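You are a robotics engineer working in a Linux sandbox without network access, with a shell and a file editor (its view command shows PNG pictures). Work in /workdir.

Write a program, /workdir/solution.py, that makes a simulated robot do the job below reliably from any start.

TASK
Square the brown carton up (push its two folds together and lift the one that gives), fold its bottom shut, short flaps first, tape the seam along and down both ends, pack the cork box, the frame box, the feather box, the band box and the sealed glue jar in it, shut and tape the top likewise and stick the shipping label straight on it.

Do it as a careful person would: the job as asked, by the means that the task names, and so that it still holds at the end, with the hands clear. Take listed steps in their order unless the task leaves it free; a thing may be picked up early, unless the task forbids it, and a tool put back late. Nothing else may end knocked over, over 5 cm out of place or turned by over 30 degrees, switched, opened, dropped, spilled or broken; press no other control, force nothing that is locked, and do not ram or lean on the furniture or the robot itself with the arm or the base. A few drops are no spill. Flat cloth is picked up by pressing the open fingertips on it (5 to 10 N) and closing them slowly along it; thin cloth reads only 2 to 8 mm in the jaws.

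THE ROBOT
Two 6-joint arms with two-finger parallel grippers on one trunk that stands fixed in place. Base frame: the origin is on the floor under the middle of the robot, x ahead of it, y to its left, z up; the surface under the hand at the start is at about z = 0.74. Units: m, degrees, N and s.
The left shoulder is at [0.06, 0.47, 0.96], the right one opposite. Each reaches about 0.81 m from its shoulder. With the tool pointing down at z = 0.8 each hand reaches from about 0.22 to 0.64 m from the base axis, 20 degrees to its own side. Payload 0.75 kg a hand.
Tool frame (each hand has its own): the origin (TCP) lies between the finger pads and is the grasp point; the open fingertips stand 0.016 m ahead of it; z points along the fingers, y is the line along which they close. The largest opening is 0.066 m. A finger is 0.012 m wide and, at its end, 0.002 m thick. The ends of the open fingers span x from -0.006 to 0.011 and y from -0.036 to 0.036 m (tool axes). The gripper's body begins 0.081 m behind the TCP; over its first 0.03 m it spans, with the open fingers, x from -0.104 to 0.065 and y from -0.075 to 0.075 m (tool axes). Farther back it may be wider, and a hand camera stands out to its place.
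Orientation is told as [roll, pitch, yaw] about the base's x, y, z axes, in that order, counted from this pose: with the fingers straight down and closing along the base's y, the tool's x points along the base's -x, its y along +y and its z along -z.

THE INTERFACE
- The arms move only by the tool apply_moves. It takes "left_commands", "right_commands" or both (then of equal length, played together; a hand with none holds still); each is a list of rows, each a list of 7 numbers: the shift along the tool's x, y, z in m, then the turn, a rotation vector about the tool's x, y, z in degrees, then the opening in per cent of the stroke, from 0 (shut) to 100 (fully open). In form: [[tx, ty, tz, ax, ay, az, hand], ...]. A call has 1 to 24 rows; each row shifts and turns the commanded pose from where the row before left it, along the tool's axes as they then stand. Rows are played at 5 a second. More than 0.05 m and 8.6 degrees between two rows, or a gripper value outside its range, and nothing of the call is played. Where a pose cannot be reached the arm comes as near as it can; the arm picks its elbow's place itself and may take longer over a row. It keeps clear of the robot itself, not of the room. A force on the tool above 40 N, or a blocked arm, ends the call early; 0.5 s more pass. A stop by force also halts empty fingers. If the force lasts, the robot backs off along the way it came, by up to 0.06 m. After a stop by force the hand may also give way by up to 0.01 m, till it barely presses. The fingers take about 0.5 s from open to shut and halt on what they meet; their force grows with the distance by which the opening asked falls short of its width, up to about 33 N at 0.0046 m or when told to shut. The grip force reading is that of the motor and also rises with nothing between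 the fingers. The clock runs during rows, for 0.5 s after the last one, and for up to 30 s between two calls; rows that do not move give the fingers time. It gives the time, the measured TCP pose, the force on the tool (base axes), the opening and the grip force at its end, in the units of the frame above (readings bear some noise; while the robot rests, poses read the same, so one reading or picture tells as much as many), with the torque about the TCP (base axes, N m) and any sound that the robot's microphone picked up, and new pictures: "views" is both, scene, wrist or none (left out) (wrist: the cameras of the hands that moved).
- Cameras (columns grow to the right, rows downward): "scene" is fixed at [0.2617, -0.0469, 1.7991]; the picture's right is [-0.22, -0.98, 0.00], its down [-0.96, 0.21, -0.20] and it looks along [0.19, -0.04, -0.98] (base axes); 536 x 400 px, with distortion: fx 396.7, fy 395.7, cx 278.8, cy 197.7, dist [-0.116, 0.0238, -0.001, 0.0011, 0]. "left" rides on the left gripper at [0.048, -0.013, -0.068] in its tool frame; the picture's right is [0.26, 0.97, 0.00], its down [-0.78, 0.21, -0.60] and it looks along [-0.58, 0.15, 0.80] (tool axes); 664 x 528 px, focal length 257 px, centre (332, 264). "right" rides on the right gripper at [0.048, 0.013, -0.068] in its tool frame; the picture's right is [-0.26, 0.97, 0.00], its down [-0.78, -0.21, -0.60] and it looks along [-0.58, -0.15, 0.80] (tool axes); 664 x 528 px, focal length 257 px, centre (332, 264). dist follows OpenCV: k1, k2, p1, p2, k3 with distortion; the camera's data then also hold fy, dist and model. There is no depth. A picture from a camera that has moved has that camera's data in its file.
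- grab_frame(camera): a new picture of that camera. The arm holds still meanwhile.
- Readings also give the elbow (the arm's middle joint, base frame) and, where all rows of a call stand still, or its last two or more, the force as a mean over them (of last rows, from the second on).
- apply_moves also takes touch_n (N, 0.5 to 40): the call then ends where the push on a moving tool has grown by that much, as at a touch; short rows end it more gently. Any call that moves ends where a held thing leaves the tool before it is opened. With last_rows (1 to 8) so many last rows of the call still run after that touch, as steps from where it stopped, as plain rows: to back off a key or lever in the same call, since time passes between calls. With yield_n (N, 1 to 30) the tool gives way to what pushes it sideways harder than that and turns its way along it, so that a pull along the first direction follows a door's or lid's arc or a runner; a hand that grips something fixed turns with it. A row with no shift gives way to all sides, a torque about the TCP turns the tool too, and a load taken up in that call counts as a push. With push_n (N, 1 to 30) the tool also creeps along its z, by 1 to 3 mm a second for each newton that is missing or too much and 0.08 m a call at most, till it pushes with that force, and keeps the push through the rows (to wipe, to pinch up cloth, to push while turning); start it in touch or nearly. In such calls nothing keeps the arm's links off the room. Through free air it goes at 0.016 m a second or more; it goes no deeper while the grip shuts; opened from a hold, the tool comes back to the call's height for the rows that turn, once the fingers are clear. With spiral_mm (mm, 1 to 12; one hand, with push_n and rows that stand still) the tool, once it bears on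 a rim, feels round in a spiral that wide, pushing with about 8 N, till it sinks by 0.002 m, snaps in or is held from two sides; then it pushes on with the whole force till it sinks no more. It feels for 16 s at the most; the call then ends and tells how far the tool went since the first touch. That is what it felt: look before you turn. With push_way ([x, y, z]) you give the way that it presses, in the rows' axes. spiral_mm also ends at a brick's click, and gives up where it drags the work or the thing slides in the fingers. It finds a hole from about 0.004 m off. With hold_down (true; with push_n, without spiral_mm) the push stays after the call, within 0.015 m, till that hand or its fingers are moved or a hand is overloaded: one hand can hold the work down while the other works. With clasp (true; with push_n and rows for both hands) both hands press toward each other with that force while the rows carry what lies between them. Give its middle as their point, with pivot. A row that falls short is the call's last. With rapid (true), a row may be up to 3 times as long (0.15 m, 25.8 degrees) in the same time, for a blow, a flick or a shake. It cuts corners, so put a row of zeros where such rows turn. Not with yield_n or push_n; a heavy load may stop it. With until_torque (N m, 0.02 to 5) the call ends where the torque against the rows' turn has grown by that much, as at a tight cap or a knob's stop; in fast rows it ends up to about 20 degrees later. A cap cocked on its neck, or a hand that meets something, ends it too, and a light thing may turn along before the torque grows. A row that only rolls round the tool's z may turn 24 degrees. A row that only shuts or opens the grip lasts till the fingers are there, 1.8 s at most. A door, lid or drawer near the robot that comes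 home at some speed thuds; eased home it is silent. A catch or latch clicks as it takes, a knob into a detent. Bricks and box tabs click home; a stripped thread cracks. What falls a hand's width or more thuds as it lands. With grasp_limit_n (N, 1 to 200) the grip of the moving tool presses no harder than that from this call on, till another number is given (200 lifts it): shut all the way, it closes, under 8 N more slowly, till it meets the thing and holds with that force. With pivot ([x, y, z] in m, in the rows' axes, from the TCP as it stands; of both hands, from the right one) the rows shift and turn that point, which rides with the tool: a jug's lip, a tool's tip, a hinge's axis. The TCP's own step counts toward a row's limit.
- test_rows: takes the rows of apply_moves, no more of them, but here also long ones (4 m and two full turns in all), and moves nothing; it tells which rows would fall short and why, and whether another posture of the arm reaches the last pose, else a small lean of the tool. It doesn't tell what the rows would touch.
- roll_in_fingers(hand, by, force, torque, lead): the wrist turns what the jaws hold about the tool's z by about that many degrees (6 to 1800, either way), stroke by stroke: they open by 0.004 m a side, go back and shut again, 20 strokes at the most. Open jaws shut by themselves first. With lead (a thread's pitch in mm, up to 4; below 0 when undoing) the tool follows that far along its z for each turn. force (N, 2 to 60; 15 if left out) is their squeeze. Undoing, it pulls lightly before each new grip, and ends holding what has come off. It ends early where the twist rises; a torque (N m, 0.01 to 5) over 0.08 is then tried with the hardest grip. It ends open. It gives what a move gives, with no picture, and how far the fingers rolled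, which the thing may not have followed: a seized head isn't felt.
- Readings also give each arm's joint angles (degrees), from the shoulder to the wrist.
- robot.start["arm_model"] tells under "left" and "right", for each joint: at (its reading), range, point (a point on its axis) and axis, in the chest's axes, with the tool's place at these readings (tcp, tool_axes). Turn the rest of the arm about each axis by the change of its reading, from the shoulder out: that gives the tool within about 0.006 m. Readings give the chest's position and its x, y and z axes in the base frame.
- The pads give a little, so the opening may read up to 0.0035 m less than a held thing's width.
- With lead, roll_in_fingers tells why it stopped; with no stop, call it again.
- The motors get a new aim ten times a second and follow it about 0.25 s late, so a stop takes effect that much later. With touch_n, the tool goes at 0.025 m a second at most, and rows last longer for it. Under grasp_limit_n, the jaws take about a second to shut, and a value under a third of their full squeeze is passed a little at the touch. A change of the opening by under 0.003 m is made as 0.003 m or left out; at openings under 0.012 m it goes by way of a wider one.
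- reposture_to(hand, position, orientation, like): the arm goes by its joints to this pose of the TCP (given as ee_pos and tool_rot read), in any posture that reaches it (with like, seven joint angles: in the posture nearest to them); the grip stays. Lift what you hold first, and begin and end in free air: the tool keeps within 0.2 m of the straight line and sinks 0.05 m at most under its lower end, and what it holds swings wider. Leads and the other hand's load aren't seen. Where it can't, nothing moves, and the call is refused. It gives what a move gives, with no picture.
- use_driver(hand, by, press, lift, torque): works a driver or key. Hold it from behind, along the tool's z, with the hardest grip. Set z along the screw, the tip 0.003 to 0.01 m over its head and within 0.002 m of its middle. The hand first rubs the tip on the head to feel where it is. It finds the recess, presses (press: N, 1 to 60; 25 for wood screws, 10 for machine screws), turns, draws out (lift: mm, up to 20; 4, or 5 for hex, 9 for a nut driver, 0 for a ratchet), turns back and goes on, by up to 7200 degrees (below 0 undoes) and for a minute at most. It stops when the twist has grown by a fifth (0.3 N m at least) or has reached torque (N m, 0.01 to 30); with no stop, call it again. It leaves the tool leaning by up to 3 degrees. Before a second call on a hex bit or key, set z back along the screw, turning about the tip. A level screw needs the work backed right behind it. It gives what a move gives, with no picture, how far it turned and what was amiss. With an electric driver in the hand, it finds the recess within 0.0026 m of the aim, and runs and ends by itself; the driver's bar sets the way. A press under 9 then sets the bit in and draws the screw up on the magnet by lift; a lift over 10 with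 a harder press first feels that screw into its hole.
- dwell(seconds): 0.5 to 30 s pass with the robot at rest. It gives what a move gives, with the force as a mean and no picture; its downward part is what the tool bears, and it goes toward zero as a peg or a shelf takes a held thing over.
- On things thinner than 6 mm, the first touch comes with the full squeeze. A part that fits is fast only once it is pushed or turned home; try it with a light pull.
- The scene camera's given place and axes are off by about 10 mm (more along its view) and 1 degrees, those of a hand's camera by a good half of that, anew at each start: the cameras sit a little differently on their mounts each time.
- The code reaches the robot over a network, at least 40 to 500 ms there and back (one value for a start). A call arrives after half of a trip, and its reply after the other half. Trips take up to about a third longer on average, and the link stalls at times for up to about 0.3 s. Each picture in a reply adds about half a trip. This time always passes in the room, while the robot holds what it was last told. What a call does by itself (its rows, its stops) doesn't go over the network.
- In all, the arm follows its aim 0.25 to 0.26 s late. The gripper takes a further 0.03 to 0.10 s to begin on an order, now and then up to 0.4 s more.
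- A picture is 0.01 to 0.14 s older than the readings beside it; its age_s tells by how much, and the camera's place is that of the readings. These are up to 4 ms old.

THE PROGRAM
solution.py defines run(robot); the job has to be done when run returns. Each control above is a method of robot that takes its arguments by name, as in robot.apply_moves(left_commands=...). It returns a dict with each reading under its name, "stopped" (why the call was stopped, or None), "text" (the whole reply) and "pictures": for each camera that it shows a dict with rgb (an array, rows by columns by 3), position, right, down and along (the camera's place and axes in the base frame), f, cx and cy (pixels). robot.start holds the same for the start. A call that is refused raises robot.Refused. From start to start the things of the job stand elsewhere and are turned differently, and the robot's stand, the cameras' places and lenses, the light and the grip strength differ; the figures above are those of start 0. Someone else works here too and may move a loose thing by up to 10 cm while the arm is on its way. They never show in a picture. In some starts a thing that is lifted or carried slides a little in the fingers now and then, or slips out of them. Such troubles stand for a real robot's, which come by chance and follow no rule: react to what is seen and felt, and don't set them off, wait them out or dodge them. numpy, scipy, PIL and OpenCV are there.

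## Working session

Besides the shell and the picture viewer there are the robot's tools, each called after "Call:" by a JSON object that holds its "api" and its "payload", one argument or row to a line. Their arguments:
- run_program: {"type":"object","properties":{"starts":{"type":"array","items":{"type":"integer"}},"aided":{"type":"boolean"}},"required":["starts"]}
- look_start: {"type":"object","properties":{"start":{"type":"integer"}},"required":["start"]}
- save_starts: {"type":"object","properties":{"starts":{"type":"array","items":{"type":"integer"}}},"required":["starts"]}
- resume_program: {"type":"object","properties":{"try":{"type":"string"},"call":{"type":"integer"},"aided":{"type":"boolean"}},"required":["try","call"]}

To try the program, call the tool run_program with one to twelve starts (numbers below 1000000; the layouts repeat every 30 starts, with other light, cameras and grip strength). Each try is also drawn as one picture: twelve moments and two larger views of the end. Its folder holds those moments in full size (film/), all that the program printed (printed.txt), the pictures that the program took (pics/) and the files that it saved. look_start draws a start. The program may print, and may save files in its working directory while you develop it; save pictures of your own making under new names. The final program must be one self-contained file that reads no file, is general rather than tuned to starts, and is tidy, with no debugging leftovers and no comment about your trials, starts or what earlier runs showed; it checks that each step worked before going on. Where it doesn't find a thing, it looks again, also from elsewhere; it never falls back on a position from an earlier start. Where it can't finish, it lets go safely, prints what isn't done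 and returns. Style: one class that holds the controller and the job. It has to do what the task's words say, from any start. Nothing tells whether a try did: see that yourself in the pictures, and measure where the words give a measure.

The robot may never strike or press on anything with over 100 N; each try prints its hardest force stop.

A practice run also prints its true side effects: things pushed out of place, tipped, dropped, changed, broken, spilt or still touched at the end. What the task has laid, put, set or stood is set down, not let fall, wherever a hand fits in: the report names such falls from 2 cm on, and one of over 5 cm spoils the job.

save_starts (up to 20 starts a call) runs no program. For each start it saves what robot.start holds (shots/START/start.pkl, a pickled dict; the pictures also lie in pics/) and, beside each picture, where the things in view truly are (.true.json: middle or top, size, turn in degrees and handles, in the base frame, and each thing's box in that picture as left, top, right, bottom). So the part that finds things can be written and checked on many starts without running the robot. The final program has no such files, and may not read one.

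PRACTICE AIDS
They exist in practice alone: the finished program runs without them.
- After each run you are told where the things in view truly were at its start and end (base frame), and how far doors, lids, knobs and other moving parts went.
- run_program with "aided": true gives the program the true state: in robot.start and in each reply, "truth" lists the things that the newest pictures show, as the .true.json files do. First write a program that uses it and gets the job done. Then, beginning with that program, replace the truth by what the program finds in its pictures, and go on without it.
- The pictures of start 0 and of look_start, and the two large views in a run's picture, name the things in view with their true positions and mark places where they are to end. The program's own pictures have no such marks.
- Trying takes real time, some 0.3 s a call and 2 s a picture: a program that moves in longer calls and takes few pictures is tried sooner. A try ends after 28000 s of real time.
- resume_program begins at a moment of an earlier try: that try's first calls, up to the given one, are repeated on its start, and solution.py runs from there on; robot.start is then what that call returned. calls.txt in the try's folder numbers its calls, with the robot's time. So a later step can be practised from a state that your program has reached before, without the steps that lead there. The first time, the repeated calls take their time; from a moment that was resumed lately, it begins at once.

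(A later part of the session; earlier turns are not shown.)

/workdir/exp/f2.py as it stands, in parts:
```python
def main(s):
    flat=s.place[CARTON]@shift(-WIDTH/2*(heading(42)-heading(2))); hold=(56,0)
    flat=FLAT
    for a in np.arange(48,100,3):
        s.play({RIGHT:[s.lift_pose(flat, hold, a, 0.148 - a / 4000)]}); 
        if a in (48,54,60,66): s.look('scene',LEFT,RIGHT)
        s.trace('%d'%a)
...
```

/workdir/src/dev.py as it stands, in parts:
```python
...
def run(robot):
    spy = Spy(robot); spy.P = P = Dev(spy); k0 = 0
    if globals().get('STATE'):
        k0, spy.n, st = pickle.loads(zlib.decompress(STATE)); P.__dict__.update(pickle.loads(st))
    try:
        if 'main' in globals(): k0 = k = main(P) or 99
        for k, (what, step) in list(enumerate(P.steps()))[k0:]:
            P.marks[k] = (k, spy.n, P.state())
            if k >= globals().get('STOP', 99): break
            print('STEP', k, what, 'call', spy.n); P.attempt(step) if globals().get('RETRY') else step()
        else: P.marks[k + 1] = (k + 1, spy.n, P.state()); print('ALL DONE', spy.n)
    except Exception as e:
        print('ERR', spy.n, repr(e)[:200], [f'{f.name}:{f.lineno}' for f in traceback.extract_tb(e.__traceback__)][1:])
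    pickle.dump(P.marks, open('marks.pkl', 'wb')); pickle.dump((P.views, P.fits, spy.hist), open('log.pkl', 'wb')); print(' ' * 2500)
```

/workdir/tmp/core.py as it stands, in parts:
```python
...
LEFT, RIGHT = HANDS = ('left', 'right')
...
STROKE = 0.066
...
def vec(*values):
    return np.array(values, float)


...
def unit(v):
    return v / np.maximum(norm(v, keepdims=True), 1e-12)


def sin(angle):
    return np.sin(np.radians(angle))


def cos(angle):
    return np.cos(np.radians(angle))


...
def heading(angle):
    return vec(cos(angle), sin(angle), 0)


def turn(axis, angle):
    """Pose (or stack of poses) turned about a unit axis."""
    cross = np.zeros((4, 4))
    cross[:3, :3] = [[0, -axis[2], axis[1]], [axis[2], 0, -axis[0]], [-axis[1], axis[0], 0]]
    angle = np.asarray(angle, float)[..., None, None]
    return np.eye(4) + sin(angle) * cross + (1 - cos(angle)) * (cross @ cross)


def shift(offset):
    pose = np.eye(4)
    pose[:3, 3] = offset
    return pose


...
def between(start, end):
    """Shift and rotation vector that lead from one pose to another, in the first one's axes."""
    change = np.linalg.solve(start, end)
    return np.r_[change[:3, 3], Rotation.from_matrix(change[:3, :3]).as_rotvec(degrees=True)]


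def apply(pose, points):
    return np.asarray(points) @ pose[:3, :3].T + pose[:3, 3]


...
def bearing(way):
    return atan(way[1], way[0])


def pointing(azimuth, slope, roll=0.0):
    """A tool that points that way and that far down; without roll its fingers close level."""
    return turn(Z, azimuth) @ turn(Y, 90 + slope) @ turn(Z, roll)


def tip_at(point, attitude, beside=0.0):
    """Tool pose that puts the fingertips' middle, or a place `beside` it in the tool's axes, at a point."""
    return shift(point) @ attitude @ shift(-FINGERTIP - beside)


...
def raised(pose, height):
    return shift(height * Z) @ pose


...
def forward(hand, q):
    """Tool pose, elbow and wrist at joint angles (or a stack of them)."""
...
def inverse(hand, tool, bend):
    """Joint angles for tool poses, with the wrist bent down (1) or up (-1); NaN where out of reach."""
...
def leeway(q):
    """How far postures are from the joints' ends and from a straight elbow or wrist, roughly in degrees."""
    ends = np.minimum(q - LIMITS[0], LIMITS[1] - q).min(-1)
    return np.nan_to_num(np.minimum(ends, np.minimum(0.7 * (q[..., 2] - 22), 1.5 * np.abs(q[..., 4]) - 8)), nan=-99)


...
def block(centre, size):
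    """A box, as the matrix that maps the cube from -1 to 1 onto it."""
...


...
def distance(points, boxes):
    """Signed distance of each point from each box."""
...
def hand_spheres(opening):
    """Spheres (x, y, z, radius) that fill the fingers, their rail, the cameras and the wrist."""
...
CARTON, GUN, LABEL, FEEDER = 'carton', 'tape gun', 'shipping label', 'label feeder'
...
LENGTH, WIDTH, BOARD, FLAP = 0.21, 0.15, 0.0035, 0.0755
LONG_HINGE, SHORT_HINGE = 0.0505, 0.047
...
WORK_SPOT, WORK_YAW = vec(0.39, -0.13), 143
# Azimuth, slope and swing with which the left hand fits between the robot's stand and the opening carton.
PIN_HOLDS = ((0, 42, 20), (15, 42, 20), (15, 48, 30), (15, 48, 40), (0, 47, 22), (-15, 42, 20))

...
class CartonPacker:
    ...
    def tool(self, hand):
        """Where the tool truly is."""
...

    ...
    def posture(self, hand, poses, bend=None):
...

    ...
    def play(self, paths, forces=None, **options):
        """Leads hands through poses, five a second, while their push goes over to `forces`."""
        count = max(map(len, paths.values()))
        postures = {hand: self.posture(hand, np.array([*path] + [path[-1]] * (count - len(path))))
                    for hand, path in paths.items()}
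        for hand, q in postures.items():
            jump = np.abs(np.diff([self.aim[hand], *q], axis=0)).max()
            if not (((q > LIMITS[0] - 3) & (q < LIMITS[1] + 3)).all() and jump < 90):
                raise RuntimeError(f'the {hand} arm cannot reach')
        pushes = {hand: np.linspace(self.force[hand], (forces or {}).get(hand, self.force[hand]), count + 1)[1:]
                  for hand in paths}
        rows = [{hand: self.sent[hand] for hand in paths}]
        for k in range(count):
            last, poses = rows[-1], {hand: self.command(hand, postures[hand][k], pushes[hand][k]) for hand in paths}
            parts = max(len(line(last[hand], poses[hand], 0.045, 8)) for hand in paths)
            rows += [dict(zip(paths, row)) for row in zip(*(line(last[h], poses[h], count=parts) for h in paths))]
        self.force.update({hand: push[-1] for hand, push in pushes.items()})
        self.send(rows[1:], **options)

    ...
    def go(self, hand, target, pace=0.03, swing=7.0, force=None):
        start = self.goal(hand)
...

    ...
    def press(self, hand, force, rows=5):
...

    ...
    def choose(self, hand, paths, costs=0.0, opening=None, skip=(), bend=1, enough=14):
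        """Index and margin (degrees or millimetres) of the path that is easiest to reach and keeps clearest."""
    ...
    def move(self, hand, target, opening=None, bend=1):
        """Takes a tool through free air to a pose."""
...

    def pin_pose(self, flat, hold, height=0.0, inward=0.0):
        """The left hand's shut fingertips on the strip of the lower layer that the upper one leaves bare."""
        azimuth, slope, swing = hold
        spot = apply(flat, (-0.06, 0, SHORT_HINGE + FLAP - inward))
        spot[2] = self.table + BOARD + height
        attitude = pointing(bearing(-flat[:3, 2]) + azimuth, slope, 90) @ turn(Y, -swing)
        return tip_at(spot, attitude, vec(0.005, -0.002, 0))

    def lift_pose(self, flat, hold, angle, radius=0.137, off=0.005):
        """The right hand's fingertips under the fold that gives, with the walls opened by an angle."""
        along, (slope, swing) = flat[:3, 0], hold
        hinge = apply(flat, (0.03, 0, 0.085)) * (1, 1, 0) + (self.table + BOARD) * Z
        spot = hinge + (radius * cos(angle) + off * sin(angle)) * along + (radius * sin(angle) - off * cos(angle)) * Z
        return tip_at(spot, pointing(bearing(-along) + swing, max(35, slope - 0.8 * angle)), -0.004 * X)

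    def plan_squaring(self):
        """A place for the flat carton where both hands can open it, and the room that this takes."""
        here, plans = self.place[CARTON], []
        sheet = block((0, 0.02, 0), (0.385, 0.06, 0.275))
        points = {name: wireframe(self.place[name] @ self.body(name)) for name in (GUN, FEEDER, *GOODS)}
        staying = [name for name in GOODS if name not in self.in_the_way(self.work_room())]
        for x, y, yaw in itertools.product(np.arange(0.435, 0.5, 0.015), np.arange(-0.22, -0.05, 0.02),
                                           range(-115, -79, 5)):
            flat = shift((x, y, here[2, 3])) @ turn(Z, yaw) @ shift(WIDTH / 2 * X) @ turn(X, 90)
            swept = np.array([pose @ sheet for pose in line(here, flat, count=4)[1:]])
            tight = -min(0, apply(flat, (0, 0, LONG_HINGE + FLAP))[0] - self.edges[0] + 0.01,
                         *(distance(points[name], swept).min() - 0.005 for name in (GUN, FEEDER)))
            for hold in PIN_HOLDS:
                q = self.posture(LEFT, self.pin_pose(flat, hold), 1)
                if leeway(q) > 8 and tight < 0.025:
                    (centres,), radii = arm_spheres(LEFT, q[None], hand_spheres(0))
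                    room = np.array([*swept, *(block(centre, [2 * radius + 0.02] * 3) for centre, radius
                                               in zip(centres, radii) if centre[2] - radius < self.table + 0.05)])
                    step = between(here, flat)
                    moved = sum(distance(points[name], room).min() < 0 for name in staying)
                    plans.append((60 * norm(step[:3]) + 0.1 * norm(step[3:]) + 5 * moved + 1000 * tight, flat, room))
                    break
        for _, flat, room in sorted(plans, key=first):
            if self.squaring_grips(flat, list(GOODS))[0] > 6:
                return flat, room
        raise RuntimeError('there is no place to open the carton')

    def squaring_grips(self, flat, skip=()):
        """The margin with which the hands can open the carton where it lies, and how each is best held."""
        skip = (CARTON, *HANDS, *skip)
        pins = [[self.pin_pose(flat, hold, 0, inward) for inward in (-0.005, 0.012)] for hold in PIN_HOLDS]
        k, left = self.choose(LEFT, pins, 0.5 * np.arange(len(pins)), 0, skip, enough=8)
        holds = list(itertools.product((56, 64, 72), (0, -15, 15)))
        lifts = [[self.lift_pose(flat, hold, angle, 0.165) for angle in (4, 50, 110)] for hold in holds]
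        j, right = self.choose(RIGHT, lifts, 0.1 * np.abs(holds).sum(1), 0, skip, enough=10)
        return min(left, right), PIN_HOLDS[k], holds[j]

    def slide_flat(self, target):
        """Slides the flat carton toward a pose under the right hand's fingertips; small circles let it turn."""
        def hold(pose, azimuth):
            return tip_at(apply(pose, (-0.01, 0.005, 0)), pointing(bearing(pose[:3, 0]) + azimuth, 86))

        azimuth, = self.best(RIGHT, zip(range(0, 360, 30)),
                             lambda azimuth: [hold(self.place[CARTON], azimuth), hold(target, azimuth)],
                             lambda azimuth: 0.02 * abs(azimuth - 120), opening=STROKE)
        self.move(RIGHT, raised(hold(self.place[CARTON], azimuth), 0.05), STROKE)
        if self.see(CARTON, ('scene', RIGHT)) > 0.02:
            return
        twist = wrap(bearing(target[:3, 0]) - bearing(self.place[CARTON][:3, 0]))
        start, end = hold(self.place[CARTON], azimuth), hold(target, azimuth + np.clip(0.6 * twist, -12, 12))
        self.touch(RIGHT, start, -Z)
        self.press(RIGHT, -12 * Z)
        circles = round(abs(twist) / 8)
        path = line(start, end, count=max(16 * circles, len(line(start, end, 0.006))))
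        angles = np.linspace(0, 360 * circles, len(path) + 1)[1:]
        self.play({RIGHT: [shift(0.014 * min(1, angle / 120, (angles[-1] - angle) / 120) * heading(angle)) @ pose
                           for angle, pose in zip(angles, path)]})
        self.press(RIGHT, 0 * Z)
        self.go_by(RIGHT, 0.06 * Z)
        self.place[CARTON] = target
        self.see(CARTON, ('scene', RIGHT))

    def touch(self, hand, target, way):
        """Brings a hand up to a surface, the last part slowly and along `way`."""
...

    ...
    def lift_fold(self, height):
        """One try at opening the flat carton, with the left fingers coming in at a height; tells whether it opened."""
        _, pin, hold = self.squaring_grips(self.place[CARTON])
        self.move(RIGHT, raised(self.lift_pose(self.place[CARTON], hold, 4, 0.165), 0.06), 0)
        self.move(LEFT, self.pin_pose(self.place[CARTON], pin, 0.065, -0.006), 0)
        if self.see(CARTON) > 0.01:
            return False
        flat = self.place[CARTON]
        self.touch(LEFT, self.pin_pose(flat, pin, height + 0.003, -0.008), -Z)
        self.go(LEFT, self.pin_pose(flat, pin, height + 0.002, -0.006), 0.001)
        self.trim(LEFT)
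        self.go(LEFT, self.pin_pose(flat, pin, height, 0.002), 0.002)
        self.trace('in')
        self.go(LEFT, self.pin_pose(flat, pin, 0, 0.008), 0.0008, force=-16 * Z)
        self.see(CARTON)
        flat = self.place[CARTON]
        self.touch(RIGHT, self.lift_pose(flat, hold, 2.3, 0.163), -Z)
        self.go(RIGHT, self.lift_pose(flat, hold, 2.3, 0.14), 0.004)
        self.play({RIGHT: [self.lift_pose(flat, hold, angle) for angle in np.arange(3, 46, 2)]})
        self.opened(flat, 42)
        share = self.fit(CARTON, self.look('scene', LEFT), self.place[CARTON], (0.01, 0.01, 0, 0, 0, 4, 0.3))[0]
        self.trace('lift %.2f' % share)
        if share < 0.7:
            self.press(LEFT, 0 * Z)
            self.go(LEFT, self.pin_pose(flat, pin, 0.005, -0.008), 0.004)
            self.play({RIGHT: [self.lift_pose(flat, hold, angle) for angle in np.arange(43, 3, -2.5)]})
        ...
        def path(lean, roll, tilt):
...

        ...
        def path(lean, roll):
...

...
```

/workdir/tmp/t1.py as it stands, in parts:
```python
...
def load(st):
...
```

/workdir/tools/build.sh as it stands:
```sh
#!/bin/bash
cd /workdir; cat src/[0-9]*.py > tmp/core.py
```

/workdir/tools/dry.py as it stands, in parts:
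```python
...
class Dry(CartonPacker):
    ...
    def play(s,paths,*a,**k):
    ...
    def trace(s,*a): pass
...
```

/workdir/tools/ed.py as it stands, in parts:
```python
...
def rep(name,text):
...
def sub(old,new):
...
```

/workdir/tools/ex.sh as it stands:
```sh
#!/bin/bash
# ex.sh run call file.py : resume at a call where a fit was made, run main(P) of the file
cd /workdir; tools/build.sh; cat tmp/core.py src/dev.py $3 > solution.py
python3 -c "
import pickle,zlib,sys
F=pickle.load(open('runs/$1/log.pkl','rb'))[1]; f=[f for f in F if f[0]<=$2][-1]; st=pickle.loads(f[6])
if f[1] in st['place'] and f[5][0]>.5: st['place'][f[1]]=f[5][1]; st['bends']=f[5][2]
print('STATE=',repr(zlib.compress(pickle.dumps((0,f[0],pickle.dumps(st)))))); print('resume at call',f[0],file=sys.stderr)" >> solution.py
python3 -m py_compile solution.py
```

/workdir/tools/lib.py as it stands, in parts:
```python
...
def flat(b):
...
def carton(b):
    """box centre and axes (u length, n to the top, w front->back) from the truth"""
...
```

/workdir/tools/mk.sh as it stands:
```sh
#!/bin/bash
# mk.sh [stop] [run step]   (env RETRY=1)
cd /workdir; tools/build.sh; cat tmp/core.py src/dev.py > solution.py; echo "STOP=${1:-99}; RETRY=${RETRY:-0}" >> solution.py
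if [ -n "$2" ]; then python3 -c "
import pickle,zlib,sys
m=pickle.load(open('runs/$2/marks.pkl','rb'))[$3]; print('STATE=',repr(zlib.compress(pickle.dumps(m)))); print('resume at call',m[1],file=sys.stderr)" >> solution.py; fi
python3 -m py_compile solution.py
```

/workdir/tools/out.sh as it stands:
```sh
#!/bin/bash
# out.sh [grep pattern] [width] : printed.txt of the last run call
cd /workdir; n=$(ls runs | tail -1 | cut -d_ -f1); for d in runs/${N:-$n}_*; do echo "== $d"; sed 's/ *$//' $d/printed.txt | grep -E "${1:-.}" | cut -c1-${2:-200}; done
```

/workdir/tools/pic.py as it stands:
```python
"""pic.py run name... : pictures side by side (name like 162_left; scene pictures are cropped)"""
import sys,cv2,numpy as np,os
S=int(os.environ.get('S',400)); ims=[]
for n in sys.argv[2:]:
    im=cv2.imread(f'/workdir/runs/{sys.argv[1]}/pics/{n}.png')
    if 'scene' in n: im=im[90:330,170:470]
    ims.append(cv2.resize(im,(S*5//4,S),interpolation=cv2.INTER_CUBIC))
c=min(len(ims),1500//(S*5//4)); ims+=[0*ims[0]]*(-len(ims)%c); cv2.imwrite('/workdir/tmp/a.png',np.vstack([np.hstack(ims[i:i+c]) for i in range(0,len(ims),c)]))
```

```bash
cd /workdir
cat > tmp/e.py <<'E'
import sys; sys.path.insert(0,'tools')
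from ed import *
sub("""# Azimuth, slope and swing with which the left hand fits between the robot's stand and the opening carton.
PIN_HOLDS = ((0, 42, 20), (15, 42, 20), (15, 48, 30), (15, 48, 40), (0, 47, 22), (-15, 42, 20))""",
"""# How far the left hand may be swung and still fit between the table and the opening carton.
PIN_SWINGS = (-20, -30, -10, -37)""")
rep('pin_pose','''
    def pin_pose(self, flat, swing, height=0.0, inward=0.0):
        """The left hand's shut fingertips on the strip of the lower layer that the upper one leaves bare."""
        spot = apply(flat, (-0.055, 0, SHORT_HINGE + FLAP - inward))
        spot[2] = self.table + BOARD + height
        return tip_at(spot, pointing(bearing(-flat[:3, 2]) + swing, 40, 83), vec(0.005, -0.002, 0))
''')
rep('lift_pose','''
    def lift_pose(self, flat, hold, angle, radius=0.14):
        """The right hand's lower fingertip under the fold that gives, with the walls opened by an angle."""
        along, (slope, swing, side) = flat[:3, 0], hold
        hinge = apply(flat, (0.03, 0, 0.085)) * (1, 1, 0) + (self.table + BOARD) * Z
        spot = hinge + radius * (cos(angle) * along + sin(angle) * Z) + 0.005 * (sin(angle) * along - cos(angle) * Z)
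        attitude = pointing(bearing(-along) + swing, max(35, slope - 0.8 * angle), 90 * side)
        return tip_at(spot, attitude, -side * STROKE / 2 * Y)
''')
sub("""            for hold in PIN_HOLDS:
                q = self.posture(LEFT, self.pin_pose(flat, hold), 1)""","""            for swing in PIN_SWINGS:
                q = self.posture(LEFT, self.pin_pose(flat, swing), 1)""")
rep('squaring_grips','''
    def squaring_grips(self, flat, skip=()):
        """The margin with which the hands can open the carton where it lies, and how each is best held."""
        skip = (CARTON, *HANDS, *skip)
        pins = [[self.pin_pose(flat, swing, 0, inward) for inward in (-0.005, 0.012)] for swing in PIN_SWINGS]
        k, left = self.choose(LEFT, pins, 0.5 * np.arange(len(pins)), 0, skip, enough=8)
        holds = list(itertools.product((50, 60, 70), (0, -15, 15), (1, -1)))
        lifts = [[self.lift_pose(flat, hold, angle, 0.165) for angle in (4, 50, 110)] for hold in holds]
        j, right = self.choose(RIGHT, lifts, 0.1 * np.abs(holds).sum(1), STROKE, skip, enough=10)
        return min(left, right), PIN_SWINGS[k], holds[j]
''')
sub("self.move(RIGHT, raised(self.lift_pose(self.place[CARTON], hold, 4, 0.165), 0.06), 0)","self.move(RIGHT, raised(self.lift_pose(self.place[CARTON], hold, 4, 0.165), 0.06), STROKE)")
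sub("""        self.touch(RIGHT, self.lift_pose(flat, hold, 2.3, 0.163), -Z)
        self.go(RIGHT, self.lift_pose(flat, hold, 2.3, 0.14), 0.004)""","""        self.touch(RIGHT, self.lift_pose(flat, hold, 2, 0.158), -Z)
        self.trace('z%.1f' % (1e3 * (apply(self.tool(RIGHT), (.004, -hold[2] * .035, .016))[2] - self.table)))
        self.go(RIGHT, self.lift_pose(flat, hold, 2.3), 0.003)
        self.trace('z%.1f' % (1e3 * (apply(self.tool(RIGHT), (.004, -hold[2] * .035, .016))[2] - self.table)))""")
sub("""        pushes = {hand: np.linspace(self.force[hand], (forces or {}).get(hand, self.force[hand]), count + 1)[1:]
                  for hand in paths}
""","""        pushes = {hand: (forces or {}).get(hand, self.force[hand]) for hand in paths}
        pushes = {hand: push if push.ndim > 1 else np.linspace(self.force[hand], push, count + 1)[1:]
                  for hand, push in pushes.items()}
""")
sub('''while their push goes over to `forces`."""''','''with `forces` as their last push or one for each pose."""''')
sub("""        self.press(RIGHT, -12 * Z)
        circles""","""        self.press(RIGHT, -10 * Z)
        circles""")
sub("""        self.play({RIGHT: [shift(0.014 * min(1, angle / 120, (angles[-1] - angle) / 120) * heading(angle)) @ pose
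                           for angle, pose in zip(angles, path)]})
""","""        path = np.array([shift(0.008 * min(1, angle / 120, (angles[-1] - angle) / 120) * heading(angle)) @ pose
                         for angle, pose in zip(angles, path)])
        self.play({RIGHT: path}, {RIGHT: 5 * unit(np.diff(path[:, :3, 3], axis=0, prepend=[start[:3, 3]])) - 10 * Z})
""")
E
python3 tmp/e.py; tools/build.sh; time W=200 python3 tools/dry.py 1 1
```

```text
0 16s c53 p24 (0.48,-0.19,-105) l:cor
1 3s c0 p1 (0.40,-0.19,-66) ERR RuntimeError('there is no place to open the carton') open_carton:1232 plan_squaring:1183
2 25s c69 p31 (0.47,-0.21,-115) l:fra l:cor
3 23s c67 p31 (0.48,-0.21,-110) l:cor l:glu
4 16s c50 p24 (0.49,-0.17,-95) l:cor
5 3s c37 p17 (0.49,-0.17,-95) 
6 40s c101 p45 (0.47,-0.23,-115) l:cor r:fra r:ban l:glu
7 2s c35 p17 (0.49,-0.11,-80) 
8 13s c53 p24 (0.47,-0.23,-115) l:cor
9 21s c67 p31 (0.49,-0.17,-95) l:cor l:glu
10 17s c51 p24 (0.48,-0.21,-110) l:fea
11 2s c35 p17 (0.48,-0.11,-85) 
12 24s c67 p31 (0.47,-0.23,-115) r:fra l:cor
13 12s c51 p24 (0.49,-0.17,-100) l:cor
14 3s c36 p17 (0.49,-0.11,-80) 
15 22s c68 p31 (0.49,-0.17,-95) l:cor LEE pick:1037 r 1 [ 35.  69.  43.  54.  56. -91.] LEE pick:1038 r 1 [ 35.  69.  43.  54.  56. -91.] LEE pick:1044 r 2 [ 35.  68.  44.  53.  56. -90.] r:fra
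16 14s c51 p24 (0.49,-0.17,-95) l:cor
17 4s c35 p17 (0.50,-0.15,-90) 
18 4s c34 p17 (0.50,-0.15,-90) 
19 5s c35 p17 (0.48,-0.13,-105) 
20 5s c34 p17 (0.50,-0.15,-90) 
21 14s c50 p24 (0.47,-0.23,-115) l:cor
22 16s c51 p24 (0.47,-0.23,-115) l:cor
23 22s c66 p31 (0.47,-0.23,-115) l:cor r:fra
24 9s c55 p24 (0.47,-0.23,-115) r:ban
25 5s c34 p17 (0.48,-0.15,-105) 
26 14s c52 p24 (0.48,-0.21,-110) l:cor
27 33s c83 p38 (0.47,-0.23,-115) l:cor r:fra r:glu
28 3s c35 p17 (0.49,-0.15,-95) 
29 22s c65 p31 (0.48,-0.21,-110) l:glu l:fra
real	3m28.395s
user	4m37.580s
sys	0m53.970s
```

```bash
cd /workdir; cat > tmp/t.py <<'E'
import sys; sys.path.insert(0,'tools')
from vis import *
rail=np.array([(x,y,z) for x in (-.022,.022) for y in (-.075,.075) for z in (-.081,-.1)]); tips=np.array([(x,y,.016) for x in (-.001,.009) for y in (-.002,.002)])
B=block((0, 0, 0.8), (0.374, 1.2, 0.07))[None]; H=hand_spheres(0)
def ev(az,sl,roll,yaw):
    T=pointing(az,sl,roll); t=apply(T,tips); k=np.argmin(t[:,2]-.1*t[:,0]); T=shift(vec(0,0,BOARD)-t[k])@T; p=apply(T,rail); S=np.r_[H[8:20],H[34:]]; c=apply(T,S[:,:3])
    g=-p[:,0].max()*1e3,p[:,2].min()*1e3,-(c[:,0]+S[:,3]).max()*1e3,(c[:,2]-S[:,3]).min()*1e3
    if g[0]<GAP or g[1]<5 or g[2]<3 or g[3]<3 or apply(T,tips)[:,0].max()>.003: return None
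    T=shift(.742*Z)@turn(Z,yaw+90)@T; xs=np.arange(.25,.42,.003); c=apply(T,H[:,:3])+xs[:,None,None]*X; d=distance(c,B)[...,0]-H[:,3]; i=np.argmax(d.min(1)>.003); x=xs[i]
    ys=np.arange(-.25,.1,.005); l=leeway(inverse(LEFT,np.array([shift((x,y,0))@T for y in ys]),1)); 
    if l.max()<7: return None
    y=ys[np.argmax(l>7)]; C=vec(x,y,0)+.055*heading(yaw)+.1225*heading(yaw+90)
    return (az,sl,roll),np.round(g),k,d[i].argmin(),C[:2].round(3)
for GAP in (11,):
 for yaw in (-75,-90,-105):
  R=[r for h in itertools.product(range(-45,21,5),range(36,52),[*range(50,141,10),*range(-140,-49,10)]) if (r:=ev(*h,yaw))]
  for w in (.2,.5,1,3): print(yaw,w,min(R,key=lambda r:r[-1][0]+w*r[-1][1]))
Ls=pickle.load(open('tmp/layouts.pkl','rb'))
print(*[(k,*(Ls[k]['place'][LABEL][:2,3]*100).round().astype(int).tolist(),round(bearing(Ls[k]['place'][LABEL][:3,0]))) for k in range(30)])
E
python3 tmp/t.py
```

```text
-75 0.2 ((-15, 44, 70), array([12., 18.,  9., 14.]), np.int64(2), np.int64(21), array([ 0.455, -0.086]))
-75 0.5 ((-15, 44, 70), array([12., 18.,  9., 14.]), np.int64(2), np.int64(21), array([ 0.455, -0.086]))
-75 1 ((-30, 39, -90), array([13.,  8.,  9., 12.]), np.int64(1), np.int64(43), array([ 0.482, -0.121]))
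-75 3 ((-40, 38, 90), array([14.,  6.,  5., 12.]), np.int64(2), np.int64(40), array([ 0.503, -0.136]))
-90 0.2 ((-15, 43, 70), array([14., 16., 10., 14.]), np.int64(2), np.int64(43), array([ 0.448, -0.16 ]))
-90 0.5 ((-25, 40, 60), array([11., 12.,  9., 12.]), np.int64(2), np.int64(43), array([ 0.457, -0.18 ]))
-90 1 ((-30, 36, 50), array([12.,  9.,  9.,  9.]), np.int64(2), np.int64(43), array([ 0.466, -0.19 ]))
-90 3 ((-30, 36, 50), array([12.,  9.,  9.,  9.]), np.int64(2), np.int64(43), array([ 0.466, -0.19 ]))
-105 0.2 ((-30, 39, -90), array([13.,  8.,  9., 12.]), np.int64(1), np.int64(43), array([ 0.414, -0.225]))
-105 0.5 ((-30, 36, 50), array([12.,  9.,  9.,  9.]), np.int64(2), np.int64(43), array([ 0.426, -0.255]))
-105 1 ((-30, 36, 50), array([12.,  9.,  9.,  9.]), np.int64(2), np.int64(43), array([ 0.426, -0.255]))
-105 3 ((-30, 36, 50), array([12.,  9.,  9.,  9.]), np.int64(2), np.int64(43), array([ 0.426, -0.255]))
(0, 57, 12, -20) (1, 59, -6, 19) (2, 59, -1, 18) (3, 60, 4, 5) (4, 66, 8, 21) (5, 65, 20, -13) (6, 47, 9, 23) (7, 66, 17, -8) (8, 53, 10, -34) (9, 63, 7, -8) (10, 58, 2, 1) (11, 62, 20, 16) (12, 59, 1, -6) (13, 58, 6, -11) (14, 60, 14, 3) (15, 60, 9, -4) (16, 59, 18, -7) (17, 62, 18, 10) (18, 61, 20, -4) (19, 60, 19, -16) (20, 58, 12, 0) (21, 56, 3, 17) (22, 58, 6, -27) (23, 58, 2, 0) (24, 62, 6, -10) (25, 62, 11, -2) (26, 60, 9, -29) (27, 61, 6, -3) (28, 48, 10, 1) (29, 62, 12, 12)
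```

```bash
cd /workdir; cat > exp/f3.py <<'E'
def main(s):
    H=hand_spheres(0); B=np.array(s.fixtures[:1]); print('off',s.offset[LEFT],s.table)
    s.move(LEFT,tip_at((.36,-.08,.85),pointing(-30,40,70)),0); shown=0
    for h in ((-15,43,70),(-25,40,60),(-45,36,50),(-45,39,90),(-30,40,83),(0,40,90)):
        for x in np.arange(.36,.25,-.005):
            T=tip_at((x,-.08,s.table+BOARD),pointing(*h),vec(.005,-.002,0)); q=s.posture(LEFT,T,1); R=forward(LEFT,q-s.offset[LEFT])[0]
            r=s.robot.r.test_rows(left_commands=[[*map(float,between(s.sent[LEFT],R)),0]])
            if not shown: print(r); shown=1
            if 'short' in r['text'] and 'No row' not in r['text'] and 'no row' not in r['text']: break
        d=[(distance(apply(P,H[:,:3]),B)[:,0]-H[:,3]) for P in (T,R)]
        print(h,'%.3f'%x,[(round(1e3*e.min()),int(e.argmin())) for e in d],r['text'][:150])
E
tools/ex.sh 076_start0 59 exp/f3.py
```

```text
resume at call 59
```

Call:
{"api": "resume_program", "payload": {
  "try": "076_start0",
  "call": 59
}}

```text
start 0: the program ran to its end; ended at 168 s after 66 calls; force stops 0; side effects: none; picture: runs/079_start0/film.png
truly, at the start (base frame, m): brown carton middle [0.39, -0.174, 0.742], turned -68.0 degrees; cork box middle [0.325, 0.031, 0.753], turned 174.0 degrees; brown carton inside top [0.348, -0.191, 0.818], turned -68.0 degrees; frame box middle [0.448, 0.032, 0.76], turned 171.0 degrees; feather box middle [0.336, 0.216, 0.755], turned 150.0 degrees; band box middle [0.481, 0.24, 0.754], turned 179.0 degrees; sealed glue jar middle [0.467, 0.149, 0.759], turned -27.0 degrees; shipping label middle [0.568, 0.125, 0.815], turned -110.0 degrees; brown carton left bottom flap middle [0.3, -0.178, 0.748],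 turned to 0.0 degrees (shut 90.0, open 0.0); brown carton left wall middle [0.378, -0.146, 0.748], turned to 2.0 degrees (shut 90.0, open 0.0); brown carton front bottom flap middle [0.307, -0.208, 0.742], turned to 0.0 degrees (shut 90.0, open 0.0); brown carton left top flap middle [0.457, -0.115, 0.748], turned to 0.0 degrees (shut 90.0, open 0.0); brown carton front top flap middle [0.472, -0.141, 0.742], turned to 0.0 degrees (shut 90.0, open 0.0); brown carton back bottom flap middle [0.363, -0.347, 0.751], turned to 0.0 degrees (shut 90.0, open 0.0); brown carton back wall middle [0.446, -0.313, 0.751], turned to 178.0 degrees (shut 90.0, open 0.0); label feeder middle [0.593, 0.116, 0.777], turned -110.0 degrees
truly, at the end (base frame, m): brown carton middle [0.39, -0.174, 0.742], turned -68.0 degrees; cork box middle [0.325, 0.031, 0.753], turned 174.0 degrees; brown carton inside top [0.348, -0.191, 0.818], turned -68.0 degrees; frame box middle [0.448, 0.032, 0.76], turned 171.0 degrees; feather box middle [0.336, 0.216, 0.755], turned 150.0 degrees; band box middle [0.481, 0.24, 0.754], turned 179.0 degrees; sealed glue jar middle [0.467, 0.149, 0.759], turned -27.0 degrees; shipping label middle [0.568, 0.125, 0.815], turned -110.0 degrees; brown carton left wall middle [0.378, -0.146, 0.748], turned to 2.0 degrees (shut 90.0, open 0.0); brown carton left bottom flap middle [0.3, -0.178, 0.748], turned to 0.0 degrees (shut 90.0, open 0.0); brown carton left top flap middle [0.457, -0.115, 0.748], turned to 0.0 degrees (shut 90.0, open 0.0); brown carton front bottom flap middle [0.307, -0.208, 0.742], turned to 0.0 degrees (shut 90.0, open 0.0); brown carton front top flap middle [0.472, -0.141, 0.742], turned to 0.0 degrees (shut 90.0, open 0.0); brown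 carton back wall middle [0.446, -0.313, 0.751], turned to 178.0 degrees (shut 90.0, open 0.0); brown carton back bottom flap middle [0.363, -0.347, 0.751], turned to 0.0 degrees (shut 90.0, open 0.0); brown carton back top flap middle [0.528, -0.28, 0.751], turned to 0.0 degrees (shut 90.0, open 0.0)
truly, parts that move: brown carton left bottom flap turns from 90 (shut) to 0 (open) degrees: 0 at the start, 0 to 0 on the way, 0 at the end; brown carton left wall turns from 90 (shut) to 0 (open) degrees: 2 at the start, 2 to 2 on the way, 2 at the end; brown carton front bottom flap turns from 90 (shut) to 0 (open) degrees: 0 at the start, 0 to 0 on the way, 0 at the end; brown carton left top flap turns from 90 (shut) to 0 (open) degrees: 0 at the start, 0 to 0 on the way, 0 at the end; brown carton front top flap turns from 90 (shut) to 0 (open) degrees: 0 at the start, 0 to 0 on the way, 0 at the end; brown carton back bottom flap turns from 90 (shut) to 0 (open) degrees: 0 at the start, 0 to 0 on the way, 0 at the end; brown carton back wall turns from 90 (shut) to 0 (open) degrees: 178 at the start, 178 to 178 on the way, 178 at the end; brown carton back top flap turns from 90 (shut) to 0 (open) degrees: 0 at the start, 0 to 0 on the way, 0 at the end
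```

```bash
cd /workdir; tools/out.sh . 320
```

```text
== runs/079_start0
off [ 0.01   0.069  0.125  0.825 -1.871 -1.298] 0.7425965388178185
{'stopped': None, 'text': 'every row is in reach', 'every row is in reach': '', 'pictures': {}}
(-15, 43, 70) 0.300 [(-21, 20), (-17, 21)] left hand would fall short: row 1 (row 1: the arm would meet the robot's body; short by 0.005 m and 1.0 degrees; no clear posture reaches the last pos
(-25, 40, 60) 0.310 [(-11, 20), (-7, 42)] left hand would fall short: row 1 (row 1: the arm would meet the robot's body; short by 0.003 m and 0.0 degrees; another posture of the arm reaches th
(-45, 36, 50) 0.295 [(-20, 20), (-16, 20)] left hand would fall short: row 1 (row 1: the arm would meet the robot's body; short by 0.008 m and 1.0 degrees; no clear posture reaches the last pos
(-45, 39, 90) 0.335 [(-24, 36), (-20, 36)] left hand would fall short: row 1 (row 1: the arm would meet the robot's body; short by 0.004 m and 1.0 degrees; no clear posture reaches the last pos
(-30, 40, 83) 0.315 [(-19, 36), (-20, 36)] left hand would fall short: row 1 (row 1: the arm would meet the robot's body; short by 0.003 m and 0.0 degrees; no clear posture reaches the last pos
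(0, 40, 90) 0.315 [(-14, 42), (-13, 42)] left hand would fall short: row 1 (row 1: the arm would meet the robot's body; short by 0.003 m and 1.0 degrees; another posture of the arm reaches th
ALL DONE 61
```

```bash
cd /workdir; cat > tmp/e.py <<'E'
import sys,pickle; sys.path.insert(0,'tools'); sys.path.insert(0,'tmp')
from ed import *
sub("""# How far the left hand may be swung and still fit between the table and the opening carton.
PIN_SWINGS = (-20, -30, -10, -37)""","""# Azimuth, slope and roll with which the left hand fits between the table and the opening carton.
PIN_HOLDS = ((-15, 42, 70), (-25, 39, 60), (-30, 36, 50))""")
sub("def pin_pose(self, flat, swing,","def pin_pose(self, flat, hold,")
sub("pointing(bearing(-flat[:3, 2]) + swing, 40, 83)","turn(Z, bearing(-flat[:3, 2])) @ pointing(*hold)")
sub("""            for swing in PIN_SWINGS:
                q = self.posture(LEFT, self.pin_pose(flat, swing), 1)""","""            for hold in PIN_HOLDS:
                q = self.posture(LEFT, self.pin_pose(flat, hold), 1)""")
sub("[[self.pin_pose(flat, swing, 0, inward) for inward in (-0.005, 0.012)] for swing in PIN_SWINGS]","[[self.pin_pose(flat, hold, 0, inward) for inward in (-0.005, 0.01)] for hold in PIN_HOLDS]")
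sub("PIN_SWINGS[k]","PIN_HOLDS[k]")
sub("block((0, 0, 0.8), (0.374, 1.2, 0.07))","block((0, 0, 0.796), (0.36, 1.2, 0.062))")
from core import block
L=pickle.load(open('tmp/layouts.pkl','rb'))
for k in range(30): L[k]['fixtures'][0]=block((0, 0, 0.796), (0.36, 1.2, 0.062))
pickle.dump(L,open('tmp/layouts.pkl','wb'))
E
python3 tmp/e.py; tools/build.sh; time W=120 python3 tools/dry.py 1 1 | paste - -; tools/mk.sh 99 076_start28 1
```

```text
0 11s c52 p24 (0.44,-0.19,-100) l:cor	1 21s c71 p31 (0.41,-0.25,-115) l:cor l:fra
2 20s c70 p31 (0.43,-0.21,-115) r:fra l:cor	3 21s c67 p31 (0.48,-0.21,-105) l:cor l:glu
4 12s c50 p24 (0.49,-0.17,-95) l:cor	5 3s c38 p17 (0.49,-0.19,-100) 
6 26s c85 p38 (0.41,-0.25,-115) l:cor r:fra l:glu	7 2s c35 p17 (0.49,-0.11,-80) 
8 10s c53 p24 (0.46,-0.25,-115) l:cor	9 18s c67 p31 (0.49,-0.17,-95) l:cor l:glu
10 11s c50 p24 (0.44,-0.21,-105) l:fea	11 2s c35 p17 (0.47,-0.11,-80) 
12 19s c68 p31 (0.48,-0.23,-110) r:fra l:cor	13 2s c36 p17 (0.46,-0.17,-95) 
14 2s c37 p17 (0.45,-0.11,-85) 	15 21s c69 p31 (0.48,-0.21,-105) l:cor LEE pick:1037 r 1 [ 35.  69.  43.  54.  56. -91.] LEE pick:1038 r 1 [ 35.  69.  4
16 12s c53 p24 (0.44,-0.19,-100) l:cor	17 3s c35 p17 (0.48,-0.15,-90) 
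18 3s c35 p17 (0.45,-0.15,-95) 	19 2s c25 p12 (0.48,-0.16,-91) 
20 2s c34 p17 (0.45,-0.15,-95) 	21 11s c51 p24 (0.43,-0.25,-115) l:cor
22 11s c52 p24 (0.41,-0.25,-115) l:cor	23 28s c66 p31 (0.46,-0.25,-115) l:cor r:fra
24 2s c39 p17 (0.41,-0.25,-115) 	25 2s c34 p17 (0.44,-0.15,-105) 
26 18s c52 p24 (0.48,-0.21,-105) l:cor	27 24s c67 p31 (0.41,-0.25,-115) l:cor r:fra
28 3s c35 p17 (0.45,-0.15,-95) 	29 23s c66 p31 (0.41,-0.21,-115) l:glu l:fra
real	2m57.757s
user	4m11.098s
sys	0m51.317s
resume at call 58
```

```bash
cd /workdir; cat > tmp/e.py <<'E'
import sys; sys.path.insert(0,'tools')
from ed import *
sub("print('STEP', k, what, 'call', spy.n)","print('STEP', k, what, 'call', spy.n, time.strftime('%X'), 'cpu %d' % time.process_time(), 'pics', len(P.views))")
sub("    pickle.dump(P.marks","    print('END', time.strftime('%X'), 'cpu %d' % time.process_time(), 'pics', len(P.views)); pickle.dump(P.marks")
E
python3 tmp/e.py; tools/mk.sh; (for i in $(seq 12); do sleep 30; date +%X; ps -eo pcpu,rss,args --sort=-pcpu | head -4 | cut -c1-100; done > tmp/top.txt 2>&1 &)
```

```text
(no output)
```

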